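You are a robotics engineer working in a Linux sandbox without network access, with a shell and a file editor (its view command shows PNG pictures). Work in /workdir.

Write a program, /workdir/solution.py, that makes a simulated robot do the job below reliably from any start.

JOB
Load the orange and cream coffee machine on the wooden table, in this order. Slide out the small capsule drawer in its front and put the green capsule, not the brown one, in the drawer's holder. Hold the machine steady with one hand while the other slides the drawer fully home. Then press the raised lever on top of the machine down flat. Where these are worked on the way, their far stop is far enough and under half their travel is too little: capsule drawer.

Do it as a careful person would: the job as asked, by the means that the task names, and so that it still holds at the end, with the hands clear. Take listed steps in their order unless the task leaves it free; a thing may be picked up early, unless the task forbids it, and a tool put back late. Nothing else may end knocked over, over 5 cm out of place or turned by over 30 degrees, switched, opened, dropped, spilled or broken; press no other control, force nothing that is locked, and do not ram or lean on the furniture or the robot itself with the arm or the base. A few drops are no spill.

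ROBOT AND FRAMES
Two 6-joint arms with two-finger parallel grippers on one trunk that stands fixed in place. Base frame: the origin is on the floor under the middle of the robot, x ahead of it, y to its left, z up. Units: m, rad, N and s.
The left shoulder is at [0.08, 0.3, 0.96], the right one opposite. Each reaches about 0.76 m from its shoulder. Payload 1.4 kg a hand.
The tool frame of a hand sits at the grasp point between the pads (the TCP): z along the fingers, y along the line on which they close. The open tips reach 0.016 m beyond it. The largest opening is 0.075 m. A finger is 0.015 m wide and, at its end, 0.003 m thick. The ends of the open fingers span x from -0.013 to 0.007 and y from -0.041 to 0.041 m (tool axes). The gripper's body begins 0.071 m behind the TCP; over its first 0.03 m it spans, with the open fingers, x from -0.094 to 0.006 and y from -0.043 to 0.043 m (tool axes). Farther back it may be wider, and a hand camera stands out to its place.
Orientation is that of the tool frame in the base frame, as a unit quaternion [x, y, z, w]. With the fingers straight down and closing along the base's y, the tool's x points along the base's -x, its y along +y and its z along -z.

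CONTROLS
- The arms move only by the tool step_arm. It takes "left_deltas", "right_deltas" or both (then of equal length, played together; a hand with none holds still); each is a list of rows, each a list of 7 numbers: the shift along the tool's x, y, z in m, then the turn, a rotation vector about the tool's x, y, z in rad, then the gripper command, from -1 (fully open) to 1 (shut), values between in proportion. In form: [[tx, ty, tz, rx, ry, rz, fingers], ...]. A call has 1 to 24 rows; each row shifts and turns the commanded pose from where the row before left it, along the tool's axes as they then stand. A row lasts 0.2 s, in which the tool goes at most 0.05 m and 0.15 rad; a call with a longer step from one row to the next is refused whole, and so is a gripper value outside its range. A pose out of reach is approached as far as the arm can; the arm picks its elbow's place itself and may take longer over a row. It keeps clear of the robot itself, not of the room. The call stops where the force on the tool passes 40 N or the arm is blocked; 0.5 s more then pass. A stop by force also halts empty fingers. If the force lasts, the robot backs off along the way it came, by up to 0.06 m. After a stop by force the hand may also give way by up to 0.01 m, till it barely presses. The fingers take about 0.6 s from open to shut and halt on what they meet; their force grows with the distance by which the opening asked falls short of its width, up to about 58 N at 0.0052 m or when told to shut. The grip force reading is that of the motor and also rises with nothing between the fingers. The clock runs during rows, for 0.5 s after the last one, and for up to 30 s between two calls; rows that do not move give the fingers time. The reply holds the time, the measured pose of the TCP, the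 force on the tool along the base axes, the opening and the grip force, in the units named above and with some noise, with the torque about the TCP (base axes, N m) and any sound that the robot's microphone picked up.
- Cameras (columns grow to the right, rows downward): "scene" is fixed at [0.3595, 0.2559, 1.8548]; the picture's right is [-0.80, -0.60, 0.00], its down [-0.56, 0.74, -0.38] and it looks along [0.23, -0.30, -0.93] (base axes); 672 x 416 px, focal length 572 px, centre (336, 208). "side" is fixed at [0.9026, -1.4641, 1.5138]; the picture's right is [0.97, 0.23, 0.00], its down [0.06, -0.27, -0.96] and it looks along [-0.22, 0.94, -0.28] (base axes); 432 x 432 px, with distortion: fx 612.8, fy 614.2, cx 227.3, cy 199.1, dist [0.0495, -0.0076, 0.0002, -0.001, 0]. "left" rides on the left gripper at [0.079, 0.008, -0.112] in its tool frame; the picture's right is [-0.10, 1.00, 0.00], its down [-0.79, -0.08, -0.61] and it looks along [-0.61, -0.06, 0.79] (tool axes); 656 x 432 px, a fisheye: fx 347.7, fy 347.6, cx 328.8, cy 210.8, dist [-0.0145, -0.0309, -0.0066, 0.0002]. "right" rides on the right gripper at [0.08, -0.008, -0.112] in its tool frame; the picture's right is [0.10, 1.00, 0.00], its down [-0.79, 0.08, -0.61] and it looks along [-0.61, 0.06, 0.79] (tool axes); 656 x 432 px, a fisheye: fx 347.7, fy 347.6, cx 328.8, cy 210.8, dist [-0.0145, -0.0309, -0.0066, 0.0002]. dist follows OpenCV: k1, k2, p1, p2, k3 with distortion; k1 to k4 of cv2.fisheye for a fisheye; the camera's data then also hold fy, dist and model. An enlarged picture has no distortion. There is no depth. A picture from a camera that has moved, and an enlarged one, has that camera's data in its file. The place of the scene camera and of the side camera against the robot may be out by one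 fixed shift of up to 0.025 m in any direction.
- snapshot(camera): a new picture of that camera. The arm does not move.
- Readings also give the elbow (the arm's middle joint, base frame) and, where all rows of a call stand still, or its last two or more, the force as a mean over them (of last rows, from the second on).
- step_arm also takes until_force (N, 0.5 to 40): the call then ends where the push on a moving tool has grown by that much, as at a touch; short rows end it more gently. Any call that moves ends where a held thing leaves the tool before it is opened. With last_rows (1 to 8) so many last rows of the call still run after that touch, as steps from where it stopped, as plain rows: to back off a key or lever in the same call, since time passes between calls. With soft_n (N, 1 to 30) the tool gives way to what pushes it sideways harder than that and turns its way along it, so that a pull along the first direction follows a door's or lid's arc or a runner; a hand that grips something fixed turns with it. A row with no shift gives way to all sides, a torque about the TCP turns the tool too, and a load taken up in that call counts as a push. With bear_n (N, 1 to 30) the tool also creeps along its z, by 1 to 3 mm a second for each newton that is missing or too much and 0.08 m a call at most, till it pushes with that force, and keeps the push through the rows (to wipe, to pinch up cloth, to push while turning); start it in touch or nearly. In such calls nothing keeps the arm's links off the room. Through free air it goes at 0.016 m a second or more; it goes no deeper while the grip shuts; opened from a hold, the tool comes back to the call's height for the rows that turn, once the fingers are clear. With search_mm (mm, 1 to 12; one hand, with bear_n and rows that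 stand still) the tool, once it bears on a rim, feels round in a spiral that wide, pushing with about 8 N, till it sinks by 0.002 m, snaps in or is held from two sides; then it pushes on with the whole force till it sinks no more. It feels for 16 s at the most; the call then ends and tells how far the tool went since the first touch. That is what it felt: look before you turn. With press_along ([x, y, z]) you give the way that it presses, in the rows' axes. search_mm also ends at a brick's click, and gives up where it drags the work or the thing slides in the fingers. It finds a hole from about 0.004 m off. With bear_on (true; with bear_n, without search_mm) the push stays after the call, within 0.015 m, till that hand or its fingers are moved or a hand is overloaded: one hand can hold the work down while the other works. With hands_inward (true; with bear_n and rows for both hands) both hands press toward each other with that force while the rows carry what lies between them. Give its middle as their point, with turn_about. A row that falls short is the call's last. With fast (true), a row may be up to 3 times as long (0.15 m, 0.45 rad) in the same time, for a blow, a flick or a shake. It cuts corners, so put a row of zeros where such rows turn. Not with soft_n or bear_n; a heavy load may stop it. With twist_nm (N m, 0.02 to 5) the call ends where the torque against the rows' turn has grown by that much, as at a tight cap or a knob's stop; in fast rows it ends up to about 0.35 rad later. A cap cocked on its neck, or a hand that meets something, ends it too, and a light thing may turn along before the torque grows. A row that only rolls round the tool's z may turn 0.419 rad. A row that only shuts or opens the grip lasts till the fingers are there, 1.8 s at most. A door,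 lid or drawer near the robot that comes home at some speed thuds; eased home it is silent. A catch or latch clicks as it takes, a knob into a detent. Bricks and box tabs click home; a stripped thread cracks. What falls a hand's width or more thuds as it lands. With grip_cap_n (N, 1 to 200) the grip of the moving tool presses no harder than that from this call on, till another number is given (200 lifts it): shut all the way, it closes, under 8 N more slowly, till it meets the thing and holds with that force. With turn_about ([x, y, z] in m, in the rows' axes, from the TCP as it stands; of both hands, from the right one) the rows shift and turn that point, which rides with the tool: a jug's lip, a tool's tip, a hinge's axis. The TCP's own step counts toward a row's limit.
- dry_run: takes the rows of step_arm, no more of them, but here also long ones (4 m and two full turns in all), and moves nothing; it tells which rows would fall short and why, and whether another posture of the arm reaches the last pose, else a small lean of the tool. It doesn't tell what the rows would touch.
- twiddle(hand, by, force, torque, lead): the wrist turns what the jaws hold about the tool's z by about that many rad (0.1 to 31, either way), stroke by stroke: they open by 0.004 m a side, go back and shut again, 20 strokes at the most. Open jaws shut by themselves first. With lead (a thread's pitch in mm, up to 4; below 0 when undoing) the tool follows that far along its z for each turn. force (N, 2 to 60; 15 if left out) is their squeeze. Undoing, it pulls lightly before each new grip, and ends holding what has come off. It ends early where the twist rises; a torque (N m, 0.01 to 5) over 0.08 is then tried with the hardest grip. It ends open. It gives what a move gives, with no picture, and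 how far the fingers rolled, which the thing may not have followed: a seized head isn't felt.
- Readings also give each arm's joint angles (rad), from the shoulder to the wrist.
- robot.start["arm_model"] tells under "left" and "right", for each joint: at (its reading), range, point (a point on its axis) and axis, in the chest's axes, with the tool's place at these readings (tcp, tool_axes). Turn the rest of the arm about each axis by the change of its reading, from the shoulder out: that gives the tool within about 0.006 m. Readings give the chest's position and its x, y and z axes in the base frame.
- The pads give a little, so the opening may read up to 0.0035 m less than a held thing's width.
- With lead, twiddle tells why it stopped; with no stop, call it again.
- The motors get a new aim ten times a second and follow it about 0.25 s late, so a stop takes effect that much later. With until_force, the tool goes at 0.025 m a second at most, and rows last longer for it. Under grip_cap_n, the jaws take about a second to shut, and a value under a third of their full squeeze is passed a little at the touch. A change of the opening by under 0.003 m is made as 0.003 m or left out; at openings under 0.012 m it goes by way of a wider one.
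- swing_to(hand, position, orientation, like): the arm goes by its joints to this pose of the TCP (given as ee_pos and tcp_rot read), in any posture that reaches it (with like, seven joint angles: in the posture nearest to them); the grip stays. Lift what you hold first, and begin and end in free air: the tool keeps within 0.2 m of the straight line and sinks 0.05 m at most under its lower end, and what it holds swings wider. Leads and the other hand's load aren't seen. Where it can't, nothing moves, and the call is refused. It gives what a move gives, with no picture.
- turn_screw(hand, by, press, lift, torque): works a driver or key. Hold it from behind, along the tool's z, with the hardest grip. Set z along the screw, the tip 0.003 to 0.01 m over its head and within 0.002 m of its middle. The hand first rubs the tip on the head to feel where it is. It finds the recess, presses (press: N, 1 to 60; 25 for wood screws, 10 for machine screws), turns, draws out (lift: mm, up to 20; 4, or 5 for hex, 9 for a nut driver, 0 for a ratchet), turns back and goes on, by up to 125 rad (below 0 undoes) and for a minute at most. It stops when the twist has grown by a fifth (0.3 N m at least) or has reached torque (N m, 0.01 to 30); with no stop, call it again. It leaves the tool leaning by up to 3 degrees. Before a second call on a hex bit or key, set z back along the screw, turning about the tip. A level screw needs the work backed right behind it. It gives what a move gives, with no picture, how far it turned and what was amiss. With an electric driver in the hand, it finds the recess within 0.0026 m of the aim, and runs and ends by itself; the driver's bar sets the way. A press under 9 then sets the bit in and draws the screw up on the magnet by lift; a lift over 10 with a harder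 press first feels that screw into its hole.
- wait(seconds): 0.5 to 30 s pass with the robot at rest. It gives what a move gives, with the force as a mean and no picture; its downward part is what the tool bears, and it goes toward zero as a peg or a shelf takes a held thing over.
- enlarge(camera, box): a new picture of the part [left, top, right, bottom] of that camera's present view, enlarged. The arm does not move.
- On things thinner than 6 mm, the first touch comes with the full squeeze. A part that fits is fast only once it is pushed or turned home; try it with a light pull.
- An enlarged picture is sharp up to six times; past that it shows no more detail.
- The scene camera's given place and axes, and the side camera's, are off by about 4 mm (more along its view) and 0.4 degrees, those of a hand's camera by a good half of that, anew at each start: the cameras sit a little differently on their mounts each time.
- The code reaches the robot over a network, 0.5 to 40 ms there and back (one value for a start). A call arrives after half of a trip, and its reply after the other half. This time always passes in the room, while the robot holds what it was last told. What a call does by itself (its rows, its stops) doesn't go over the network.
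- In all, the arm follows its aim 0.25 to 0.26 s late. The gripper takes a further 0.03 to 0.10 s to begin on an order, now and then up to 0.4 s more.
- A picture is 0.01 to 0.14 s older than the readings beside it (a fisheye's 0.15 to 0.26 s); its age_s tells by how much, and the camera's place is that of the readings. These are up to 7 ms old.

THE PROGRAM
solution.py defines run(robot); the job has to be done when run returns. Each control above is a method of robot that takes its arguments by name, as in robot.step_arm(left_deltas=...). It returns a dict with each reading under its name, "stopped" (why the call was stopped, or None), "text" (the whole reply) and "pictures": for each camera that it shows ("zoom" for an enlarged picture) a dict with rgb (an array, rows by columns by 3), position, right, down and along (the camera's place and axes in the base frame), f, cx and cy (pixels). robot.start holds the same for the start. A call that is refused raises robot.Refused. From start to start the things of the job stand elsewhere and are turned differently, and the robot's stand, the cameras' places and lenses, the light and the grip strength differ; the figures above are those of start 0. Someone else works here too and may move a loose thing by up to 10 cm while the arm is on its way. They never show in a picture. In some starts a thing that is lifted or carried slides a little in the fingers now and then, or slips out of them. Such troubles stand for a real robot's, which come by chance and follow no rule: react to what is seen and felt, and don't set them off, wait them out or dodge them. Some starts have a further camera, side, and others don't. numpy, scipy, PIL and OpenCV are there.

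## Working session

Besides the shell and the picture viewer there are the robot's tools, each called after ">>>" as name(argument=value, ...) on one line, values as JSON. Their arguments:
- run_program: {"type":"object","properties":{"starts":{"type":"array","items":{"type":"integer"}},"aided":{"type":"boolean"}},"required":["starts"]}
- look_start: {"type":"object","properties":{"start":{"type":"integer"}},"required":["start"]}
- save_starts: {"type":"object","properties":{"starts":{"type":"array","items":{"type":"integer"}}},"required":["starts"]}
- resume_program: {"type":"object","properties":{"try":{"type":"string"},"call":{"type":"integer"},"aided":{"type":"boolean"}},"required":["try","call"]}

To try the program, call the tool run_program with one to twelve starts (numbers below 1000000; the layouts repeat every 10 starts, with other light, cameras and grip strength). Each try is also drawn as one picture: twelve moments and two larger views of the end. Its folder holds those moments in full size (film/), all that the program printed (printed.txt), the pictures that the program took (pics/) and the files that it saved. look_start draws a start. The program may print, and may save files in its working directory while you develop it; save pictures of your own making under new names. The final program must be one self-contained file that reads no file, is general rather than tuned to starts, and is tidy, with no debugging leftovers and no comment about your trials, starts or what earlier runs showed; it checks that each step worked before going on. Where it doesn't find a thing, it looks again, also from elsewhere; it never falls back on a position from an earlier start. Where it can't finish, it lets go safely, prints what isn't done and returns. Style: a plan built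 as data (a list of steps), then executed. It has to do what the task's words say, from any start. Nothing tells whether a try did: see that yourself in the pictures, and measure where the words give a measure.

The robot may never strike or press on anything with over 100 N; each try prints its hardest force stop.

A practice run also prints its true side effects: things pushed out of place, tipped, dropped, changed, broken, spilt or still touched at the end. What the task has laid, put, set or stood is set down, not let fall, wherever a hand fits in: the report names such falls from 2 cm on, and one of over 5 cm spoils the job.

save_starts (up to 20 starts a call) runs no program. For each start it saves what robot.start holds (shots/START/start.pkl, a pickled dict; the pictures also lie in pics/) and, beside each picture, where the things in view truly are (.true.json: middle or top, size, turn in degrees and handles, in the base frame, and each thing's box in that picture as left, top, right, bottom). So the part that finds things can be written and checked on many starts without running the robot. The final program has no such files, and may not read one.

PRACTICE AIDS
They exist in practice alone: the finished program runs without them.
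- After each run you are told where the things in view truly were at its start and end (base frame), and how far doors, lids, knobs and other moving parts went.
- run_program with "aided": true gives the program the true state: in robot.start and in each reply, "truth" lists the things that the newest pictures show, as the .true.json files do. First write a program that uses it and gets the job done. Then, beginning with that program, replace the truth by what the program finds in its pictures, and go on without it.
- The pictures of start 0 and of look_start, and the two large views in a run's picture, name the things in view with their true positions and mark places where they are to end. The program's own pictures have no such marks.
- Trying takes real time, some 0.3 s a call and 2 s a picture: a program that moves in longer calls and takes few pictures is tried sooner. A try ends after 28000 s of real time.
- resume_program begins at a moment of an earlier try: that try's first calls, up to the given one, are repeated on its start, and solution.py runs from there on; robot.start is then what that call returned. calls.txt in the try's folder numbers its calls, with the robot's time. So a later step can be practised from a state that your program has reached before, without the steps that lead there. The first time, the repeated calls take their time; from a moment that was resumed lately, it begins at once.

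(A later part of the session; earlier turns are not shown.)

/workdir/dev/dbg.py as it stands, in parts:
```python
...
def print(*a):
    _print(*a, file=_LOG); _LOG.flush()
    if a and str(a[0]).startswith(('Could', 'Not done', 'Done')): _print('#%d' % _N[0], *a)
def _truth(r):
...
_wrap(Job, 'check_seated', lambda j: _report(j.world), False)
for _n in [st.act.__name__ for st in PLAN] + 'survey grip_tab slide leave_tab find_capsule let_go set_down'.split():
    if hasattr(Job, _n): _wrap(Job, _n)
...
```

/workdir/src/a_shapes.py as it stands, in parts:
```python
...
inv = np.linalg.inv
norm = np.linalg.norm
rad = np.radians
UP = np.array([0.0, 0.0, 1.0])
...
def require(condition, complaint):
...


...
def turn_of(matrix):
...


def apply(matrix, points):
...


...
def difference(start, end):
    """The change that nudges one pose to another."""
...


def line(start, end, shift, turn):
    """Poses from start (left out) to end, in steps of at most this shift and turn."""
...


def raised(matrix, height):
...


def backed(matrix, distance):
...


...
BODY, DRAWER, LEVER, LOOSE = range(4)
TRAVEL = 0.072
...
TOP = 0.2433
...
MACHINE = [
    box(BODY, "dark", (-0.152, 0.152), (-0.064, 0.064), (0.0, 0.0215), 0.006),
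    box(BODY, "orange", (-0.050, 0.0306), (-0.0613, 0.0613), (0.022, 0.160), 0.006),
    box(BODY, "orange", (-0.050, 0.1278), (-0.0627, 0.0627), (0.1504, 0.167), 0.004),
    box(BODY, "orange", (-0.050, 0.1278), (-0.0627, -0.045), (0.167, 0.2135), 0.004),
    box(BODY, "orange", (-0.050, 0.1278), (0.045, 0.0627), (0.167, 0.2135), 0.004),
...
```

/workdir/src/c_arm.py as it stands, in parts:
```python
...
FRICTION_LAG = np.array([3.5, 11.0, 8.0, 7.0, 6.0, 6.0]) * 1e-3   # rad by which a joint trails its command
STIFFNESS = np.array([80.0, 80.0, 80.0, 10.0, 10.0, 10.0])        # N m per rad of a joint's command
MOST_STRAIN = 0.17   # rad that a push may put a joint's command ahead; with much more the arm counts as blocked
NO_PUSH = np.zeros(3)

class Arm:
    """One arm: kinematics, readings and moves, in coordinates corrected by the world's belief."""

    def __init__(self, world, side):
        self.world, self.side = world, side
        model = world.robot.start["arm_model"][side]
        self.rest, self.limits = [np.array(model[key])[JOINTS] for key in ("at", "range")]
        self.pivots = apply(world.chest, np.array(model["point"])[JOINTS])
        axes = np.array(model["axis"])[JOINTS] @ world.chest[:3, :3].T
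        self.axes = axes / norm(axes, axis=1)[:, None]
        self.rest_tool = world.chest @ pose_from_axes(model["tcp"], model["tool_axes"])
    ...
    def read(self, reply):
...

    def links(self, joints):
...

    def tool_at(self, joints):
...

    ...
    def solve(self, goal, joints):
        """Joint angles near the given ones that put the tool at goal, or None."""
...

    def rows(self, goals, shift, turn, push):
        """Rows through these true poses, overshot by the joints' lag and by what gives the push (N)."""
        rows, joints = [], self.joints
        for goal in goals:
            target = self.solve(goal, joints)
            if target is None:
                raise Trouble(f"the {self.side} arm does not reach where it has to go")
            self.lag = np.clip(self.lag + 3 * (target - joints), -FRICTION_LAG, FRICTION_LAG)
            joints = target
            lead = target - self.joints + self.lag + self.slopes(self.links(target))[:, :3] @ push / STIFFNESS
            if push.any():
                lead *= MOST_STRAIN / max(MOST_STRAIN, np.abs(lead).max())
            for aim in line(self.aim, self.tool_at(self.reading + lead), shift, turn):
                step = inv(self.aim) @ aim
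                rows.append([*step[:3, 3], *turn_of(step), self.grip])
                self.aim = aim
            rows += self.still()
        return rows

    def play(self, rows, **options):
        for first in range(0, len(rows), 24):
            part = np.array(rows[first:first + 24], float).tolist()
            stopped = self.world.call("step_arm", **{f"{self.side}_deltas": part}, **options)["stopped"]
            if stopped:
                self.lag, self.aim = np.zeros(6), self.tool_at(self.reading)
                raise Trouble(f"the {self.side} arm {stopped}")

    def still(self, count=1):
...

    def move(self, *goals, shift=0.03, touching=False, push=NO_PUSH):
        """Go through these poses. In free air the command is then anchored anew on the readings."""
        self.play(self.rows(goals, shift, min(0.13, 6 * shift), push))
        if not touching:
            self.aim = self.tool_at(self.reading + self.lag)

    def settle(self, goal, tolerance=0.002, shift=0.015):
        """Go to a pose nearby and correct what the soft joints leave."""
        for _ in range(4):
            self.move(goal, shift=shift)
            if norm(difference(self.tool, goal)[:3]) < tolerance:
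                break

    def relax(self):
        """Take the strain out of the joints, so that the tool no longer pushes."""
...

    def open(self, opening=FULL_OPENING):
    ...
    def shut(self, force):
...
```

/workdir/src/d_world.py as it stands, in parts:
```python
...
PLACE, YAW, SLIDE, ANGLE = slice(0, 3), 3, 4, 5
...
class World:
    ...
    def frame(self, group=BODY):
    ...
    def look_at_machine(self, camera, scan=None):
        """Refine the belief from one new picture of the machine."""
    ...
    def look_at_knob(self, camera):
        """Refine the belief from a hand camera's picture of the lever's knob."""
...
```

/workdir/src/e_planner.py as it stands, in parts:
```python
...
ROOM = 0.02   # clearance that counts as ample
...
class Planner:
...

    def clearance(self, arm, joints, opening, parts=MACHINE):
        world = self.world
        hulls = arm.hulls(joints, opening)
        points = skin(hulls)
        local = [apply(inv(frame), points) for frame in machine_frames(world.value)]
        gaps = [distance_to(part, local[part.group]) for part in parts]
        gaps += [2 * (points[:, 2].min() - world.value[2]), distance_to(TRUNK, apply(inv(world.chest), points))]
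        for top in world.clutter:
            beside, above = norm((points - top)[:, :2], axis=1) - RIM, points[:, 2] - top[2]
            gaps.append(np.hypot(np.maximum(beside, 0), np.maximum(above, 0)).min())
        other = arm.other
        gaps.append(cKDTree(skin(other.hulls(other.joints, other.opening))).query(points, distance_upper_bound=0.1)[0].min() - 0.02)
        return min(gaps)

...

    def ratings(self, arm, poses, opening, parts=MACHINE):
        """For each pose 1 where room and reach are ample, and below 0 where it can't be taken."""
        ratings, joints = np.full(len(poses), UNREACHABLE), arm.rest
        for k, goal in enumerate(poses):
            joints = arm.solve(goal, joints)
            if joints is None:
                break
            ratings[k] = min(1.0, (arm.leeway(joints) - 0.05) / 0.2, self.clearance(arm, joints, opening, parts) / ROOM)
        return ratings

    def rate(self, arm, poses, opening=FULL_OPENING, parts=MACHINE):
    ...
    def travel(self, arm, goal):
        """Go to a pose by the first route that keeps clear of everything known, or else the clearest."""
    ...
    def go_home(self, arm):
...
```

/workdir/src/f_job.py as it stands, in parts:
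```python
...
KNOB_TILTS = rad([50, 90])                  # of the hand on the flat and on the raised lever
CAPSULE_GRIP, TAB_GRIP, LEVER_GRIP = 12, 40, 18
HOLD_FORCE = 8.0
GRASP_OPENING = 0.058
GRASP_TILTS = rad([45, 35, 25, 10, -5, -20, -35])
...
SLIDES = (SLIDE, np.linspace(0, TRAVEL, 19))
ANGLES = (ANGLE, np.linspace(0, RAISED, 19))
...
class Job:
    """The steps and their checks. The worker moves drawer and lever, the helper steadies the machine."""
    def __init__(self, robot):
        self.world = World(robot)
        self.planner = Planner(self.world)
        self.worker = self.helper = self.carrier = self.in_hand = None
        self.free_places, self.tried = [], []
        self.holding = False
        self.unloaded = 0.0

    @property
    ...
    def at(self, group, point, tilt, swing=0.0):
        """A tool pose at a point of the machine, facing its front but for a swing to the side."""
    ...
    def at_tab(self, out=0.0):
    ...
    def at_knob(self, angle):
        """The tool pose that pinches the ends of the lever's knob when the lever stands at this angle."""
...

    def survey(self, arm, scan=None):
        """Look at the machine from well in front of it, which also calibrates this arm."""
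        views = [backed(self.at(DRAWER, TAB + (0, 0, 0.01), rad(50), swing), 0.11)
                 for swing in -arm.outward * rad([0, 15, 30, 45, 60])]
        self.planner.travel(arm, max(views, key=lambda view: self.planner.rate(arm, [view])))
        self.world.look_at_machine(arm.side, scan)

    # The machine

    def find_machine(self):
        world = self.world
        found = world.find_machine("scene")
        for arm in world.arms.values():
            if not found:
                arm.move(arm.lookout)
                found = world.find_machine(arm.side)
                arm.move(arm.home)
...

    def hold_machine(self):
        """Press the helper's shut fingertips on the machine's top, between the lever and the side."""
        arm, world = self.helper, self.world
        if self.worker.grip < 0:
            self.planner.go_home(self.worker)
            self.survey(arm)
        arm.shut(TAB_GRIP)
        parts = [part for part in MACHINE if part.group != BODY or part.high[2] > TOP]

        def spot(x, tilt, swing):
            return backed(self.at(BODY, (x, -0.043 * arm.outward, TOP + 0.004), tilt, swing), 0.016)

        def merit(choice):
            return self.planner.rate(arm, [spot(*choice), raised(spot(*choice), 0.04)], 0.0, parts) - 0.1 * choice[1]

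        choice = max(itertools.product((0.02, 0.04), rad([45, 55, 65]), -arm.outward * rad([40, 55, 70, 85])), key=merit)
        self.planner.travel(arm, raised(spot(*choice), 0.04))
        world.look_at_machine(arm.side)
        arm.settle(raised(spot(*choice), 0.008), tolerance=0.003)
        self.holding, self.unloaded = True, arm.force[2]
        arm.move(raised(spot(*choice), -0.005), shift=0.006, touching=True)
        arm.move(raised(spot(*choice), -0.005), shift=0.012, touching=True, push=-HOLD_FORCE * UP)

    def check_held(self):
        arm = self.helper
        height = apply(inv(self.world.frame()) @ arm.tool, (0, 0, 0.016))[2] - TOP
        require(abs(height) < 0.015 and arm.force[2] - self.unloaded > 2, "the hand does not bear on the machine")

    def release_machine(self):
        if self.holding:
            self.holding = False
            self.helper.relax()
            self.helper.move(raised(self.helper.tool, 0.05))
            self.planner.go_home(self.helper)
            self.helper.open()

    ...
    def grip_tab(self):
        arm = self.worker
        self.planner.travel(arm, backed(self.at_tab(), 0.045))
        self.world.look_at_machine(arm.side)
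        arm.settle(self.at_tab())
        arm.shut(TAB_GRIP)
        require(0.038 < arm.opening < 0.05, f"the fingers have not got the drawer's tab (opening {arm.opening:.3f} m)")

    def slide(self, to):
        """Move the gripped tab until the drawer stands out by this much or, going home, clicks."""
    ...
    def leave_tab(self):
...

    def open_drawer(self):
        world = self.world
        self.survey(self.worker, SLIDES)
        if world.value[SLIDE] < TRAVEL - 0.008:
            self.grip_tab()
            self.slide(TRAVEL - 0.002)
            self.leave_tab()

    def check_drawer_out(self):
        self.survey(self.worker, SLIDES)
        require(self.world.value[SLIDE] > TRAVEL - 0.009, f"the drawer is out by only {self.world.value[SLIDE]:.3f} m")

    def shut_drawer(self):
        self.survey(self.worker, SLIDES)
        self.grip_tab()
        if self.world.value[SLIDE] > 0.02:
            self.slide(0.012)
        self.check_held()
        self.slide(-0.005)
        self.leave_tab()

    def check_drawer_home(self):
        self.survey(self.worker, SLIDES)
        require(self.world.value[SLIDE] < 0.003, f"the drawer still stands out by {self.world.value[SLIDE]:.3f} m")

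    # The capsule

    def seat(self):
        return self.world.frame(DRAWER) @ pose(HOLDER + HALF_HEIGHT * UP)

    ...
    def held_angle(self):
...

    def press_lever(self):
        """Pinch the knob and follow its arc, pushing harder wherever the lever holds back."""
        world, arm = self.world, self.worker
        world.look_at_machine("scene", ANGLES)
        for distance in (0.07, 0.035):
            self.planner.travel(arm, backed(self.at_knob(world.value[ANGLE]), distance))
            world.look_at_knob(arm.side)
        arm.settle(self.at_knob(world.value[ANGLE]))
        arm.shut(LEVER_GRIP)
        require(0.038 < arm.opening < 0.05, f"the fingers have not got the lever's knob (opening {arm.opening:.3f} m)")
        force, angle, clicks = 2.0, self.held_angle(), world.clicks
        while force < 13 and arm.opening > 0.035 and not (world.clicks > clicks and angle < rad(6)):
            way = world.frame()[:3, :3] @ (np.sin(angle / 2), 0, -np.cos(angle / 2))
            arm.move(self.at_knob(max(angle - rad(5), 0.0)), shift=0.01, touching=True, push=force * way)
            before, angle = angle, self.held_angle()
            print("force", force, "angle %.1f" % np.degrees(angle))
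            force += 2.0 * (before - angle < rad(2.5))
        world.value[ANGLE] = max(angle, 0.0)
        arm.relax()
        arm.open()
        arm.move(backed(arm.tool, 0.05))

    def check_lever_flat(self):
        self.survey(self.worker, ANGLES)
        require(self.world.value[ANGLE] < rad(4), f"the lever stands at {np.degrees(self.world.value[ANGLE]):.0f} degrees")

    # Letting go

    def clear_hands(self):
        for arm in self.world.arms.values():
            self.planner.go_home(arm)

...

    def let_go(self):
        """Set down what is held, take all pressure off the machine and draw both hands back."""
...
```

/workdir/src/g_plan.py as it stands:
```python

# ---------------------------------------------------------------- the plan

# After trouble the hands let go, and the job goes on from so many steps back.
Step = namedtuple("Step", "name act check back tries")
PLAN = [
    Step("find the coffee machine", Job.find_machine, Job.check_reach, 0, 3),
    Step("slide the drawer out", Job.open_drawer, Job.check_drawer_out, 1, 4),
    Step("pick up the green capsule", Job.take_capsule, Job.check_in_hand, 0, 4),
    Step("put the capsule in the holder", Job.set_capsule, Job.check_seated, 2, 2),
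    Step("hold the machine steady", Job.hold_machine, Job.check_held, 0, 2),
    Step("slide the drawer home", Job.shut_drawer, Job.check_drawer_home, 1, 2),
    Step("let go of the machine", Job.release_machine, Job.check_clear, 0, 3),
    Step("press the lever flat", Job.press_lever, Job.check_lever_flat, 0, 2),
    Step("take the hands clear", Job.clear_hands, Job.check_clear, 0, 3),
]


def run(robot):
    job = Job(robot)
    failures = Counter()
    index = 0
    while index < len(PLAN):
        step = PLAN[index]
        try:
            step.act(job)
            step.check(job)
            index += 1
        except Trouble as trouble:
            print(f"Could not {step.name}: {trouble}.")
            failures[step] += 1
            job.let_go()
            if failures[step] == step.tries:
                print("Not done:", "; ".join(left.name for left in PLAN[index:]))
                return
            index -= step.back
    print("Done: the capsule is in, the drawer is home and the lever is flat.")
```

```bash
cd /workdir && cp -r src src_v1 && python3 - <<'EOF'
import re
def sub(f, a, b):
    s = open(f).read(); assert s.count(a) == 1, (f, a, s.count(a)); open(f, 'w').write(s.replace(a, b))
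def between(f, a, b, new):
    s = open(f).read(); i = s.index(a); j = s.index(b, i); open(f, 'w').write(s[:i] + new + s[j:])
C = 'src/c_arm.py'
between(C, 'MOST_STRAIN = ', '\n\nclass Arm', 'MOST_LEAD = 0.06   # how far beyond the tool its command may stay; with much more the arm counts as blocked\n')
between(C, '    def rows(self, goals', '    def play(', '''    def posture(self, goal, near):
        joints = self.solve(goal, near)
        require(joints is not None, f"the {self.side} arm does not reach where it has to go")
        return joints

    def rows(self, joints, shift):
        """Rows that command these true joint angles, and one in which the arm catches up."""
        rows = []
        for aim in line(self.aim, self.tool_at(self.reading + joints - self.joints), shift, min(0.13, 6 * shift)):
            step = inv(self.aim) @ aim
            rows.append([*step[:3, 3], *turn_of(step), self.grip])
            self.aim = aim
        return rows + self.still()

''')
between(C, '    def move(self', '    def settle(', '''    def move(self, *goals, shift=0.03, touching=False):
        """Go through these poses, ahead by the joints' lag. In free air, re-anchor the command after it."""
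        rows, joints = [], self.joints
        for goal in goals:
            before, joints = joints, self.posture(goal, joints)
            self.lag = np.clip(self.lag + 3 * (joints - before), -FRICTION_LAG, FRICTION_LAG)
            rows += self.rows(joints + self.lag, shift)
        self.play(rows)
        if not touching:
            self.aim = self.tool_at(self.reading + self.lag)

    def press(self, place, force, lasting, shift):
        """Press at this pose with a force (N) for a moment, and stay there with at most `lasting` N."""
        joints = self.posture(place, self.joints)
        slopes = self.slopes(self.links(joints))[:, :3]
        lead = slopes @ force / STIFFNESS
        share = min(1.0, lasting / norm(force), MOST_LEAD / norm(lead @ slopes))
        self.play(self.rows(joints + lead, shift) + self.still() + self.rows(joints + share * lead, shift))

''')
E = 'src/e_planner.py'
sub(E, 'def ratings(self, arm, poses, opening, parts=MACHINE):', 'def ratings(self, arm, poses, opening, parts=MACHINE, room=ROOM):')
sub(E, 'opening, parts) / ROOM)', 'opening, parts) / room)')
sub(E, '''parts=MACHINE):
        return self.ratings(arm, poses, opening, parts).min()''', '''parts=MACHINE, room=ROOM):
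        return self.ratings(arm, poses, opening, parts, room).min()''')
F = 'src/f_job.py'
sub(F, 'CAPSULE_GRIP, TAB_GRIP, LEVER_GRIP = 12, 40, 18\nHOLD_FORCE = 8.0\n', 'CAPSULE_GRIP, HANDLE_GRIP = 12, 35\nHOLD_FORCE, MOST_LEVER_FORCE = 8.0, 30.0\nOUT = TRAVEL - 0.009                        # from here on the holder is clear of the machine\n')
sub(F, '        self.unloaded = 0.0\n', '')
sub(F, '''    # The machine
''', '''    def overview(self, scan):
        """Look at the machine from above with the hands out of the way, or else from the front."""
        self.clear_hands()
        try:
            self.world.look_at_machine("scene", scan)
        except Trouble:
            self.survey(self.worker, scan)

    # The machine
''')
between(F, '    def hold_machine(', '    def release_machine(', '''    def hold_machine(self):
        """Press the helper's shut fingertips on the machine's top, between the lever and the side."""
        arm, world = self.helper, self.world
        parts = [part for part in MACHINE if part.group != BODY or part.high[2] > TOP]

        def spot(x, tilt, swing):
            return backed(self.at(BODY, (x, -0.038 * arm.outward, TOP + 0.004), tilt, swing), 0.016)

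        def merit(choice):
            poses = [spot(*choice), raised(spot(*choice), 0.03)]
            return self.planner.rate(arm, poses, 0.0, parts, 2 * ROOM) - 0.1 * choice[1]

        self.planner.go_home(self.worker)
        self.survey(arm)
        arm.shut(HANDLE_GRIP)
        choices = itertools.product((0.02, 0.04), rad([45, 55, 65]), -arm.outward * rad([40, 55, 70, 85]))
        choice = max(choices, key=merit)
        for distance in (0.07, 0.01):
            self.planner.travel(arm, backed(raised(spot(*choice), 0.025), distance))
            world.look_at_machine(arm.side)
        arm.settle(raised(spot(*choice), 0.008), tolerance=0.003)
        self.holding = True
        arm.move(raised(spot(*choice), -0.005), shift=0.006, touching=True)
        arm.press(spot(*choice), -HOLD_FORCE * UP, HOLD_FORCE, shift=0.012)

    def check_held(self):
        """The fingertips have to be on the top, which stops them well short of their command."""
        arm = self.helper
        x, y, z = apply(inv(self.world.frame()) @ arm.tool, (0, 0, 0.016))
        require(abs(x - 0.03) < 0.04 and abs(y) < 0.06 and abs(z - TOP) < 0.02
                and difference(arm.aim, arm.tool_at(arm.reading))[2] > 0.02, "the hand does not bear on the machine")

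''')
sub(F, 'self.helper.move(raised(self.helper.tool, 0.05))', 'self.helper.move(backed(raised(self.helper.tool, 0.025), 0.04))')
sub(F, '        arm.shut(TAB_GRIP)\n        require(0.038', '        arm.shut(HANDLE_GRIP)\n        require(0.038')
sub(F, '''        arm = self.worker
        self.planner.travel(arm, backed(self.at_tab(), 0.045))''', '''        arm = self.worker
        self.survey(arm, SLIDES)
        self.planner.travel(arm, backed(self.at_tab(), 0.045))''')
between(F, '    def open_drawer(', '    def check_drawer_home(', '''    def open_drawer(self):
        """Pull the drawer out of its catch, see that the machine has stayed behind, and pull on."""
        world = self.world
        self.overview(SLIDES)
        if world.value[SLIDE] < OUT + 0.002:
            self.hold_machine()
            self.check_held()
            self.grip_tab()
            for to in (0.018, TRAVEL - 0.002, TRAVEL - 0.002):
                if world.value[SLIDE] < to - 0.003:
                    self.slide(to)
                    world.look_at_machine(self.worker.side, SLIDES)
                    require(world.value[SLIDE] > 0.005, "the drawer sticks in its catch")
            self.leave_tab()
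            self.release_machine()

    def check_drawer_out(self):
        self.survey(self.worker, SLIDES)
        require(self.world.value[SLIDE] > OUT, f"the drawer is out by only {self.world.value[SLIDE]:.3f} m")

    def shut_drawer(self):
        self.grip_tab()
        if self.world.value[SLIDE] > 0.02:
            self.slide(0.012)
        self.check_held()
        self.slide(-0.005)
        self.leave_tab()

''')
between(F, '    def press_lever(', '    # Letting go', '''    def grip_knob(self):
        world, arm = self.world, self.worker
        self.survey(arm)
        for distance in (0.07, 0.035):
            self.planner.travel(arm, backed(self.at_knob(world.value[ANGLE]), distance))
            world.look_at_knob(arm.side)
        arm.settle(self.at_knob(world.value[ANGLE]))
        arm.shut(HANDLE_GRIP)
        require(0.038 < arm.opening < 0.05, f"the fingers have not got the lever's knob (opening {arm.opening:.3f} m)")

    def press_lever(self):
        """Work the pinched knob down in short strokes, each just hard enough to gain a few degrees.

        Under one long push the soft arm would slam the lever down as soon as it gives.
        """
        world, arm = self.world, self.worker
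        self.overview(ANGLES)
        self.grip_knob()
        force, angle, clicks, stalls = 4.0, self.held_angle(), world.clicks, 0
        while force < MOST_LEVER_FORCE and arm.opening > 0.035 and stalls < (1 if world.clicks > clicks else 6):
            forward = min(force * np.sin(angle), 2 + 0.25 * force)   # more would tip the machine
            push = world.frame()[:3, :3] @ (forward, 0, -np.sqrt(force ** 2 - forward ** 2))
            arm.press(self.at_knob(angle), push, lasting=4.0, shift=0.04)
            gain, angle = np.degrees(angle - self.held_angle()), self.held_angle()
            force = max(2.0, force + np.clip(0.6 * (2.2 - gain), -5, 1.3))
            stalls += angle < rad(6) and gain < 1
        world.value[ANGLE] = max(angle, 0.0)
        arm.relax()
        arm.open()
        arm.move(backed(arm.tool, 0.05))

    def check_lever_flat(self):
        self.overview(ANGLES)
        angle = np.degrees(self.world.value[ANGLE])
        require(angle < 3, f"the lever stands at {angle:.0f} degrees")

''')
G = 'src/g_plan.py'
open(G, 'w').write('''

# ---------------------------------------------------------------- the plan

# After trouble the hands let go, the machine is sought anew, and the job goes on from so many steps back.
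Step = namedtuple("Step", "name act check back tries")
PLAN = [
    Step("find the coffee machine", Job.find_machine, Job.check_reach, 0, 3),
    Step("slide the drawer out", Job.open_drawer, Job.check_drawer_out, 0, 3),
    Step("pick up the green capsule", Job.take_capsule, Job.check_in_hand, 0, 8),
    Step("put the capsule in the holder", Job.set_capsule, Job.check_seated, 2, 6),
    Step("hold the machine steady", Job.hold_machine, Job.check_held, 0, 4),
    Step("slide the drawer home", Job.shut_drawer, Job.check_drawer_home, 1, 3),
    Step("let go of the machine", Job.release_machine, Job.check_clear, 0, 3),
    Step("press the lever flat", Job.press_lever, Job.check_lever_flat, 0, 4),
    Step("take the hands clear", Job.clear_hands, Job.check_clear, 0, 3),
]


def run(robot):
    job = Job(robot)
    failures = Counter()
    index, troubled = 0, False
    while index < len(PLAN):
        step = PLAN[index]
        try:
            if troubled and index > 0:
                job.find_machine()
            step.act(job)
            step.check(job)
            index, troubled = index + 1, False
        except Trouble as trouble:
            print(f"Could not {step.name}: {trouble}.")
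            job.let_go()
            failures[step] += 1
            if failures[step] == step.tries:
                print("Not done:", "; ".join(left.name for left in PLAN[index:]))
                return
            index, troubled = index - step.back, True
    print("Done: the capsule is in, the drawer is home and the lever is flat.")
''')
s = open(F).read(); i = s.index('    def let_go(')
open(F, 'w').write(s[:i] + '''    def free_hand(self, arm):
        """Take the pressure off a hand, open it and draw it back."""
        arm.relax()
        if arm is self.helper and self.holding:
            self.release_machine()
        elif arm.grip > -1:
            arm.open()
            arm.move(backed(arm.tool, 0.04))

    def let_go(self):
        """Set down what is held and draw both hands back, as far as each of these moves succeeds."""
        moves = [self.set_down] if self.carrier and self.carrier.opening > 0.02 else []
        if self.worker:
            moves += [lambda: self.free_hand(self.worker), lambda: self.free_hand(self.helper), self.clear_hands]
        for move in moves:
            try:
                move()
            except Trouble as trouble:
                print(f"While letting go: {trouble}.")
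        self.carrier = None
''')
sub('dev/dbg.py', "'survey grip_tab slide", "'survey overview grip_knob grip_tab slide")
sub('dev/dbg.py', "startswith(('Could', 'Not done', 'Done'))", "startswith(('Could', 'Not done', 'Done', 'While'))")
EOF
sh dev/mk.sh dev/dbg.py; cat dev/off.py dev/t4.py
```

```text
import sys, pickle, json, time, glob
import numpy as np, cv2
from PIL import Image
src=''.join(open(f).read() for f in sorted(glob.glob('/workdir/src/[a-z]_*.py')))
exec(compile(src,'solution','exec'))
np.set_printoptions(precision=3,suppress=True,linewidth=200)
class Fake:
    Refused=KeyError
    def __init__(s,st):
        s.start=pickle.load(open(f'/workdir/shots/{st}/start.pkl','rb')); s.pics=dict(s.start['pictures'])
        s.things=json.load(open(f'/workdir/shots/{st}/pics/000_scene.true.json'))['things']
    def enlarge(s,camera,box):
        p=dict(s.pics[camera])
        if camera=='scene':
            l,t,r,b=box; k=672/max(r-l,b-t)
            p['rgb']=cv2.resize(p['rgb'][t:b,l:r],None,fx=k,fy=k,interpolation=cv2.INTER_CUBIC); p['f']*=k; p['cx']=(p['cx']-l)*k; p['cy']=(p['cy']-t)*k
        return {'pictures':{'zoom':p},'text':''}
def true_machine(things):
    t={x['name']:x for x in things}
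    C=np.array(t['capsule coffee machine']['centre']); h=np.array(t['capsule drawer']['handles'][0]); pv=np.array(t['piercing lever']['pivot'])
    return np.r_[C[:2],.75,np.arctan2(*(h-pv)[1::-1])%(2*np.pi)]
def sheet(ims,cols,out,scale=1):
    W=max(i.shape[1] for i in ims); H=max(i.shape[0] for i in ims)
    m=Image.new('RGB',(W*cols,H*((len(ims)+cols-1)//cols)))
    for k,im in enumerate(ims): m.paste(Image.fromarray(im),((k%cols)*W,(k//cols)*H))
    if scale!=1: m=m.resize((int(m.width*scale),int(m.height*scale)),Image.LANCZOS)
    m.save(out)
exec(open('/workdir/dev/off.py').read())
R=Fake(0); j=Job(R); a=j.world.arms['left']; print(a.pivots, a.limits.T, a.rest_tool[:3,3], a.rest)
for st in range(10):
    R=Fake(st); j=Job(R); w=j.world; w.value[:4]=true_machine(R.things)
    for side,arm in w.arms.items():
        out=''
        for ang,tilts in ((RAISED,(50,60,70,80,90,100,110,120)),(RAISED/2,(40,50,60,70,80,90)),(0,(10,20,30,40,50,60,70))):
            for tilt in tilts:
                lever=w.frame()@pose(PIVOT,(0,-ang,0))
                g=hand_pose(apply(lever,(0.166,0,0.003)),j.heading,rad(tilt))@pose(-PINCH)
                q=arm.solve(g,arm.rest)
                out+='  --' if q is None else '%4.0f'%(100*arm.leeway(q))
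            out+=' |'
        print(st,side[0],'%4.0f'%np.degrees(j.heading),w.value[:2],out)
```

>>> run_program(starts=[0,46,21,52,64,79], aided=true)

```text
start 0: the program ran to its end; ended at 234 s after 158 calls; force stops 0; side effects: none; picture: runs/018_start0/film.png
truly, at the start (base frame, m): capsule drawer middle [0.576, 0.042, 0.924], slid to 0.0 (shut 0.0, open 0.072); coffee capsule middle [0.506, -0.181, 0.764], turned -28.0 degrees; capsule holder top [0.599, 0.037, 0.924], turned -103.0 degrees; capsule coffee machine middle [0.687, 0.017, 0.871], turned -103.0 degrees; piercing lever middle [0.66, 0.023, 1.079], turned to 54.3 degrees (shut 0.0, open 55.0); crumb of crust middle [0.428, 0.244, 0.753], turned -46.0 degrees; crumb of crust middle [0.405, 0.228, 0.751], turned 22.0 degrees; crumb of crust middle [0.45, 0.224, 0.752], turned -113.0 degrees; crumb of crust middle [0.475, 0.24, 0.752], turned 180.0 degrees; coffee capsule middle [0.5, -0.24, 0.764], turned -180.0 degrees; napkin middle [0.477, 0.387, 0.751], its own corners [[0.62, 0.525, 0.751], [0.36, 0.532, 0.753], [0.345, 0.266, 0.751], [0.605, 0.259, 0.752]], 100% lying open; short coffee button middle [0.606, 0.075, 0.995], slid to -0.0 (shut 0.0, open 0.002); mandarin middle [0.708, 0.27, 0.779], turned 180.0 degrees; fruit bowl middle [0.75, 0.27, 0.779], turned -180.0 degrees; long coffee button middle [0.588, -0.001, 0.995], slid to -0.0 (shut 0.0, open 0.002); mandarin middle [0.763, 0.242, 0.778], turned 180.0 degrees
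truly, at the end (base frame, m): capsule drawer middle [0.576, 0.043, 0.924], slid to 0.0 (shut 0.0, open 0.072); coffee capsule middle [0.597, 0.04, 0.939], turned 22.0 degrees; capsule holder top [0.599, 0.037, 0.924], turned -103.0 degrees; capsule coffee machine middle [0.687, 0.017, 0.871], turned -103.0 degrees; piercing lever middle [0.621, 0.032, 1.003], turned to 0.6 degrees (shut 0.0, open 55.0); crumb of crust middle [0.428, 0.244, 0.753], turned -46.0 degrees; crumb of crust middle [0.405, 0.228, 0.751], turned 22.0 degrees; crumb of crust middle [0.45, 0.224, 0.752], turned -113.0 degrees; crumb of crust middle [0.475, 0.24, 0.752], turned 180.0 degrees; napkin middle [0.477, 0.387, 0.751], its own corners [[0.62, 0.525, 0.751], [0.36, 0.532, 0.753], [0.345, 0.266, 0.751], [0.605, 0.259, 0.752]], 100% lying open; coffee capsule middle [0.5, -0.24, 0.764], turned -180.0 degrees; short coffee button middle [0.606, 0.076, 0.995], slid to -0.0 (shut 0.0, open 0.002); long coffee button middle [0.588, 0.0, 0.995], slid to -0.0 (shut 0.0, open 0.002); mandarin middle [0.708, 0.27, 0.779], turned 180.0 degrees; fruit bowl middle [0.75, 0.27, 0.779], turned -180.0 degrees
truly, parts that move: capsule drawer slides from 0 (shut) to 72 (open) mm: 0 at the start, 0 to 70.2 on the way, 0 at the end; piercing lever turns from 0 (shut) to 55 (open) degrees: 54.3 at the start, 0.6 to 54.4 on the way, 0.6 at the end; short coffee button slides from 0 (shut) to 2 (open) mm: -0 at the start, -0 to -0 on the way, -0 at the end; long coffee button slides from 0 (shut) to 2 (open) mm: -0 at the start, -0 to -0 on the way, -0 at the end
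#158 Done: the capsule is in, the drawer is home and the lever is flat.

start 46: the program ran to its end; ended at 290 s after 207 calls; force stops 0; side effects: none; picture: runs/018_start46/film.png
truly, at the start (base frame, m): capsule drawer middle [0.528, -0.011, 0.924], slid to 0.0001 (shut 0.0, open 0.072); coffee capsule middle [0.459, -0.163, 0.764], turned -139.0 degrees; capsule holder top [0.551, -0.003, 0.924], turned -72.0 degrees; capsule coffee machine middle [0.637, 0.025, 0.871], turned -72.0 degrees; piercing lever middle [0.611, 0.016, 1.079], turned to 54.3 degrees (shut 0.0, open 55.0); coffee capsule middle [0.45, -0.24, 0.764], turned -180.0 degrees; crumb of crust middle [0.378, 0.244, 0.753], turned -46.0 degrees; crumb of crust middle [0.425, 0.24, 0.752], turned 180.0 degrees; crumb of crust middle [0.4, 0.224, 0.752], turned -113.0 degrees; crumb of crust middle [0.355, 0.228, 0.751], turned 22.0 degrees; napkin middle [0.427, 0.387, 0.751], its own corners [[0.57, 0.525, 0.751], [0.31, 0.532, 0.753], [0.295, 0.266, 0.751], [0.555, 0.259, 0.752]], 100% lying open; mandarin middle [0.658, 0.27, 0.779], turned 180.0 degrees; short coffee button middle [0.537, 0.033, 0.995], slid to -0.0 (shut 0.0, open 0.002); fruit bowl middle [0.7, 0.27, 0.779], turned -180.0 degrees; long coffee button middle [0.561, -0.041, 0.995], slid to -0.0 (shut 0.0, open 0.002); mandarin middle [0.713, 0.242, 0.778], turned 180.0 degrees
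truly, at the end (base frame, m): capsule drawer middle [0.528, -0.011, 0.924], slid to 0.0 (shut 0.0, open 0.072); coffee capsule middle [0.549, -0.006, 0.939], turned -170.0 degrees; capsule holder top [0.551, -0.004, 0.924], turned -72.0 degrees; capsule coffee machine middle [0.637, 0.024, 0.871], turned -72.0 degrees; piercing lever middle [0.573, 0.004, 1.002], turned to -0.0 degrees (shut 0.0, open 55.0); crumb of crust middle [0.378, 0.244, 0.753], turned -46.0 degrees; coffee capsule middle [0.45, -0.24, 0.764], turned -180.0 degrees; crumb of crust middle [0.355, 0.228, 0.751], turned 22.0 degrees; crumb of crust middle [0.4, 0.224, 0.752], turned -113.0 degrees; crumb of crust middle [0.425, 0.24, 0.752], turned 180.0 degrees; napkin middle [0.427, 0.387, 0.751], its own corners [[0.57, 0.525, 0.751], [0.31, 0.532, 0.753], [0.295, 0.266, 0.751], [0.555, 0.259, 0.752]], 100% lying open; long coffee button middle [0.561, -0.041, 0.995], slid to -0.0 (shut 0.0, open 0.002); short coffee button middle [0.537, 0.033, 0.995], slid to -0.0 (shut 0.0, open 0.002); mandarin middle [0.658, 0.27, 0.779], turned 180.0 degrees; fruit bowl middle [0.7, 0.27, 0.779], turned -180.0 degrees; mandarin middle [0.713, 0.242, 0.778], turned 180.0 degrees
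truly, parts that move: capsule drawer slides from 0 (shut) to 72 (open) mm: 0.1 at the start, 0 to 69.4 on the way, 0 at the end; piercing lever turns from 0 (shut) to 55 (open) degrees: 54.3 at the start, -0 to 54.4 on the way, -0 at the end; short coffee button slides from 0 (shut) to 2 (open) mm: -0 at the start, -0 to -0 on the way, -0 at the end; long coffee button slides from 0 (shut) to 2 (open) mm: -0 at the start, -0 to -0 on the way, -0 at the end
#155 Could not press the lever flat: the lever stands at 4 degrees.
#182 Could not press the lever flat: the lever stands at 3 degrees.
#207 Done: the capsule is in, the drawer is home and the lever is flat.

start 21: the program ran to its end; ended at 230 s after 163 calls; force stops 0; side effects: none; picture: runs/018_start21/film.png
truly, at the start (base frame, m): capsule drawer middle [0.56, -0.018, 0.924], slid to 0.0001 (shut 0.0, open 0.072); coffee capsule middle [0.419, -0.075, 0.764], turned -150.0 degrees; capsule holder top [0.582, -0.009, 0.924], turned -69.0 degrees; capsule coffee machine middle [0.667, 0.023, 0.871], turned -69.0 degrees; piercing lever middle [0.641, 0.013, 1.079], turned to 54.3 degrees (shut 0.0, open 55.0); coffee capsule middle [0.4, -0.24, 0.764], turned -180.0 degrees; crumb of crust middle [0.375, 0.24, 0.752], turned 180.0 degrees; crumb of crust middle [0.328, 0.244, 0.753], turned -46.0 degrees; crumb of crust middle [0.35, 0.224, 0.752], turned -113.0 degrees; napkin middle [0.377, 0.387, 0.751], its own corners [[0.52, 0.525, 0.751], [0.26, 0.532, 0.753], [0.245, 0.266, 0.751], [0.505, 0.259, 0.752]], 100% lying open; crumb of crust middle [0.305, 0.228, 0.751], turned 22.0 degrees; mandarin middle [0.608, 0.27, 0.779], turned 180.0 degrees; fruit bowl middle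 [0.65, 0.27, 0.779], turned -180.0 degrees; mandarin middle [0.663, 0.242, 0.778], turned 180.0 degrees; mandarin middle [0.672, 0.299, 0.779], turned -179.0 degrees; baguette middle [0.65, 0.48, 0.776], turned 180.0 degrees
truly, at the end (base frame, m): capsule drawer middle [0.556, -0.019, 0.924], slid to 0.0 (shut 0.0, open 0.072); coffee capsule middle [0.574, -0.011, 0.939], turned -162.0 degrees; capsule holder top [0.579, -0.011, 0.924], turned -69.0 degrees; capsule coffee machine middle [0.663, 0.021, 0.871], turned -69.0 degrees; piercing lever middle [0.6, -0.003, 1.002], turned to -0.0 degrees (shut 0.0, open 55.0); crumb of crust middle [0.375, 0.24, 0.752], turned 180.0 degrees; crumb of crust middle [0.328, 0.244, 0.753], turned -46.0 degrees; crumb of crust middle [0.35, 0.224, 0.752], turned -113.0 degrees; crumb of crust middle [0.305, 0.228, 0.751], turned 22.0 degrees; coffee capsule middle [0.4, -0.24, 0.764], turned -180.0 degrees; napkin middle [0.377, 0.387, 0.751], its own corners [[0.52, 0.525, 0.751], [0.26, 0.532, 0.753], [0.245, 0.266, 0.751], [0.505, 0.259, 0.752]], 100% lying open; mandarin middle [0.608, 0.27, 0.779], turned 180.0 degrees; short coffee button middle [0.563, 0.025, 0.995], slid to -0.0 (shut 0.0, open 0.002); long coffee button middle [0.591, -0.048, 0.995], slid to -0.0 (shut 0.0, open 0.002); fruit bowl middle [0.65, 0.27, 0.779], turned -180.0 degrees; mandarin middle [0.663, 0.242, 0.778], turned 180.0 degrees
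truly, parts that move: capsule drawer slides from 0 (shut) to 72 (open) mm: 0.1 at the start, 0 to 72 on the way, 0 at the end; piercing lever turns from 0 (shut) to 55 (open) degrees: 54.3 at the start, -0 to 54.4 on the way, -0 at the end; long coffee button slides from 0 (shut) to 2 (open) mm: -0 at the start, -0 to -0 on the way, -0 at the end; short coffee button slides from 0 (shut) to 2 (open) mm: -0 at the start, -0 to -0 on the way, -0 at the end; radio tuning knob turns from 0 (shut) to 270 (open) degrees: 0 at the start, 0 to 0 on the way, 0 at the end; radio volume knob turns from 0 (shut) to 270 (open) degrees: 0 at the start, 0 to 0 on the way, 0 at the end
#7 Could not slide the drawer out: the left camera does not show the machine as expected.
#163 Done: the capsule is in, the drawer is home and the lever is flat.

start 52: the program ran to its end; ended at 248 s after 163 calls; force stops 0; side effects: none; picture: runs/018_start52/film.png
truly, at the start (base frame, m): capsule drawer middle [0.488, 0.03, 0.924], slid to 0.0001 (shut 0.0, open 0.072); coffee capsule middle [0.355, -0.065, 0.764], turned -158.0 degrees; capsule holder top [0.511, 0.03, 0.924], turned -90.0 degrees; capsule coffee machine middle [0.602, 0.03, 0.871], turned -90.0 degrees; piercing lever middle [0.575, 0.03, 1.079], turned to 54.4 degrees (shut 0.0, open 55.0); coffee capsule middle [0.35, -0.24, 0.764], turned -180.0 degrees; crumb of crust middle [0.325, 0.24, 0.752], turned 180.0 degrees; napkin middle [0.327, 0.387, 0.751], its own corners [[0.47, 0.525, 0.751], [0.21, 0.532, 0.753], [0.195, 0.266, 0.751], [0.455, 0.259, 0.752]], 100% lying open; crumb of crust middle [0.3, 0.224, 0.752], turned -113.0 degrees; crumb of crust middle [0.278, 0.244, 0.753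], turned -46.0 degrees; mandarin middle [0.558, 0.27, 0.779], turned 180.0 degrees; crumb of crust middle [0.255, 0.228, 0.751], turned 22.0 degrees; fruit bowl middle [0.6, 0.27, 0.779], turned -180.0 degrees; mandarin middle [0.613, 0.242, 0.778], turned 180.0 degrees; mandarin middle [0.622, 0.299, 0.779], turned -179.0 degrees; short coffee button middle [0.51, 0.069, 0.995], slid to -0.0 (shut 0.0, open 0.002)
truly, at the end (base frame, m): capsule drawer middle [0.486, 0.03, 0.924], slid to 0.0 (shut 0.0, open 0.072); coffee capsule middle [0.507, 0.028, 0.939], turned -106.0 degrees; capsule holder top [0.51, 0.03, 0.924], turned -90.0 degrees; capsule coffee machine middle [0.6, 0.03, 0.871], turned -90.0 degrees; piercing lever middle [0.533, 0.03, 1.003], turned to 0.5 degrees (shut 0.0, open 55.0); coffee capsule middle [0.35, -0.24, 0.764], turned -180.0 degrees; crumb of crust middle [0.325, 0.24, 0.752], turned 180.0 degrees; crumb of crust middle [0.278, 0.244, 0.753], turned -46.0 degrees; crumb of crust middle [0.3, 0.224, 0.752], turned -113.0 degrees; napkin middle [0.327, 0.387, 0.751], its own corners [[0.47, 0.525, 0.751], [0.21, 0.532, 0.753], [0.195, 0.266, 0.751], [0.455, 0.259, 0.752]], 100% lying open; crumb of crust middle [0.255, 0.228, 0.751], turned 22.0 degrees; short coffee button middle [0.508, 0.069, 0.995], slid to -0.0 (shut 0.0, open 0.002); mandarin middle [0.558, 0.27, 0.779], turned 180.0 degrees; long coffee button middle [0.508, -0.009, 0.995], slid to -0.0 (shut 0.0, open 0.002); fruit bowl middle [0.6, 0.27, 0.779], turned -180.0 degrees; mandarin middle [0.613, 0.242, 0.778], turned 180.0 degrees
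truly, parts that move: capsule drawer slides from 0 (shut) to 72 (open) mm: 0.1 at the start, 0 to 72 on the way, 0 at the end; piercing lever turns from 0 (shut) to 55 (open) degrees: 54.4 at the start, 0.5 to 54.5 on the way, 0.5 at the end; short coffee button slides from 0 (shut) to 2 (open) mm: -0 at the start, -0 to -0 on the way, -0 at the end; long coffee button slides from 0 (shut) to 2 (open) mm: -0 at the start, -0 to -0 on the way, -0 at the end
#163 Done: the capsule is in, the drawer is home and the lever is flat.

start 64: the program ran to its end; ended at 211 s after 150 calls; force stops 0; side effects: none; picture: runs/018_start64/film.png
truly, at the start (base frame, m): capsule drawer middle [0.521, -0.111, 0.924], slid to 0.0001 (shut 0.0, open 0.072); coffee capsule middle [0.397, -0.132, 0.764], turned -99.0 degrees; capsule holder top [0.539, -0.097, 0.924], turned -52.0 degrees; capsule coffee machine middle [0.611, -0.041, 0.871], turned -52.0 degrees; piercing lever middle [0.589, -0.058, 1.079], turned to 54.3 degrees (shut 0.0, open 55.0); coffee capsule middle [0.4, -0.24, 0.764], turned -180.0 degrees; crumb of crust middle [0.375, 0.24, 0.752], turned 180.0 degrees; crumb of crust middle [0.328, 0.244, 0.753], turned -46.0 degrees; crumb of crust middle [0.35, 0.224, 0.752], turned -113.0 degrees; napkin middle [0.377, 0.387, 0.751], its own corners [[0.52, 0.525, 0.751], [0.26, 0.532, 0.753], [0.245, 0.266, 0.751], [0.505, 0.259, 0.752]], 100% lying open; crumb of crust middle [0.305, 0.228, 0.751], turned 22.0 degrees; mandarin middle [0.608, 0.27, 0.779], turned 180.0 degrees; long coffee button middle [0.562, -0.128, 0.995], slid to -0.0 (shut 0.0, open 0.002); fruit bowl middle [0.65, 0.27, 0.779], turned -180.0 degrees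; short coffee button middle [0.514, -0.067, 0.995], slid to -0.0 (shut 0.0, open 0.002); mandarin middle [0.663, 0.242, 0.778], turned 180.0 degrees
truly, at the end (base frame, m): capsule drawer middle [0.521, -0.111, 0.924], slid to 0.0 (shut 0.0, open 0.072); coffee capsule middle [0.536, -0.099, 0.939], turned -27.0 degrees; capsule holder top [0.539, -0.097, 0.924], turned -52.0 degrees; capsule coffee machine middle [0.611, -0.041, 0.871], turned -52.0 degrees; piercing lever middle [0.558, -0.082, 1.003], turned to 0.3 degrees (shut 0.0, open 55.0); coffee capsule middle [0.4, -0.24, 0.764], turned -180.0 degrees; crumb of crust middle [0.328, 0.244, 0.753], turned -46.0 degrees; crumb of crust middle [0.375, 0.24, 0.752], turned 180.0 degrees; crumb of crust middle [0.35, 0.224, 0.752], turned -113.0 degrees; napkin middle [0.377, 0.387, 0.751], its own corners [[0.52, 0.525, 0.751], [0.26, 0.532, 0.753], [0.245, 0.266, 0.751], [0.505, 0.259, 0.752]], 100% lying open; crumb of crust middle [0.305, 0.228, 0.751], turned 22.0 degrees; long coffee button middle [0.562, -0.129, 0.995], slid to -0.0 (shut 0.0, open 0.002); short coffee button middle [0.514, -0.067, 0.995], slid to -0.0 (shut 0.0, open 0.002); mandarin middle [0.608, 0.27, 0.779], turned 180.0 degrees; fruit bowl middle [0.65, 0.27, 0.779], turned -180.0 degrees; mandarin middle [0.663, 0.242, 0.778], turned 180.0 degrees
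truly, parts that move: capsule drawer slides from 0 (shut) to 72 (open) mm: 0.1 at the start, 0 to 64.2 on the way, 0 at the end; piercing lever turns from 0 (shut) to 55 (open) degrees: 54.3 at the start, 0.3 to 54.4 on the way, 0.3 at the end; long coffee button slides from 0 (shut) to 2 (open) mm: -0 at the start, -0 to -0 on the way, -0 at the end; short coffee button slides from 0 (shut) to 2 (open) mm: -0 at the start, -0 to -0 on the way, -0 at the end
#150 Done: the capsule is in, the drawer is home and the lever is flat.

start 79: the program ran to its end; ended at 247 s after 185 calls; force stops 0; side effects: none; picture: runs/018_start79/film.png
truly, at the start (base frame, m): capsule drawer middle [0.517, 0.012, 0.924], slid to 0.0001 (shut 0.0, open 0.072); coffee capsule middle [0.385, -0.064, 0.764], turned -62.0 degrees; capsule holder top [0.54, 0.006, 0.924], turned -105.0 degrees; capsule coffee machine middle [0.627, -0.018, 0.871], turned -105.0 degrees; piercing lever middle [0.6, -0.01, 1.079], turned to 54.3 degrees (shut 0.0, open 55.0); coffee capsule middle [0.4, -0.24, 0.764], turned -180.0 degrees; crumb of crust middle [0.375, 0.24, 0.752], turned 180.0 degrees; napkin middle [0.377, 0.387, 0.751], its own corners [[0.52, 0.525, 0.751], [0.26, 0.532, 0.753], [0.245, 0.266, 0.751], [0.505, 0.259, 0.752]], 100% lying open; crumb of crust middle [0.328, 0.244, 0.753], turned -46.0 degrees; crumb of crust middle [0.35, 0.224, 0.752], turned -113.0 degrees; crumb of crust middle [0.305, 0.228, 0.751], turned 22.0 degrees; mandarin middle [0.608, 0.27, 0.779], turned 180.0 degrees; fruit bowl middle [0.65, 0.27, 0.779], turned -180.0 degrees; mandarin middle [0.663, 0.242, 0.778], turned 180.0 degrees; mandarin middle [0.672, 0.299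, 0.779], turned -179.0 degrees; short coffee button middle [0.548, 0.044, 0.995], slid to -0.0 (shut 0.0, open 0.002)
truly, at the end (base frame, m): capsule drawer middle [0.517, 0.013, 0.924], slid to 0.0 (shut 0.0, open 0.072); coffee capsule middle [0.541, 0.005, 0.939], turned -49.0 degrees; capsule holder top [0.54, 0.006, 0.924], turned -105.0 degrees; capsule coffee machine middle [0.627, -0.017, 0.871], turned -105.0 degrees; piercing lever middle [0.562, 0.0, 1.002], turned to 0.0 degrees (shut 0.0, open 55.0); coffee capsule middle [0.4, -0.24, 0.764], turned -180.0 degrees; crumb of crust middle [0.328, 0.244, 0.753], turned -46.0 degrees; crumb of crust middle [0.375, 0.24, 0.752], turned 180.0 degrees; crumb of crust middle [0.35, 0.224, 0.752], turned -113.0 degrees; crumb of crust middle [0.305, 0.228, 0.751], turned 22.0 degrees; napkin middle [0.377, 0.387, 0.751], its own corners [[0.52, 0.525, 0.751], [0.26, 0.532, 0.753], [0.245, 0.266, 0.751], [0.505, 0.259, 0.752]], 100% lying open; short coffee button middle [0.548, 0.045, 0.995], slid to -0.0 (shut 0.0, open 0.002); long coffee button middle [0.528, -0.031, 0.995], slid to -0.0 (shut 0.0, open 0.002); mandarin middle [0.608, 0.27, 0.779], turned 180.0 degrees; fruit bowl middle [0.65, 0.27, 0.779], turned -180.0 degrees; mandarin middle [0.663, 0.242, 0.778], turned 180.0 degrees
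truly, parts that move: capsule drawer slides from 0 (shut) to 72 (open) mm: 0.1 at the start, 0 to 63.5 on the way, 0 at the end; piercing lever turns from 0 (shut) to 55 (open) degrees: 54.3 at the start, 0 to 54.4 on the way, 0 at the end; short coffee button slides from 0 (shut) to 2 (open) mm: -0 at the start, -0 to -0 on the way, -0 at the end; long coffee button slides from 0 (shut) to 2 (open) mm: -0 at the start, -0 to -0 on the way, -0 at the end
#153 Could not press the lever flat: the lever stands at 14 degrees.
#162 Could not press the lever flat: the left camera does not show the lever's knob.
#172 Could not press the lever flat: the left camera does not show the lever's knob.
#182 Could not press the lever flat: the left camera does not show the lever's knob.
#185 Not done: press the lever flat; take the hands clear
```

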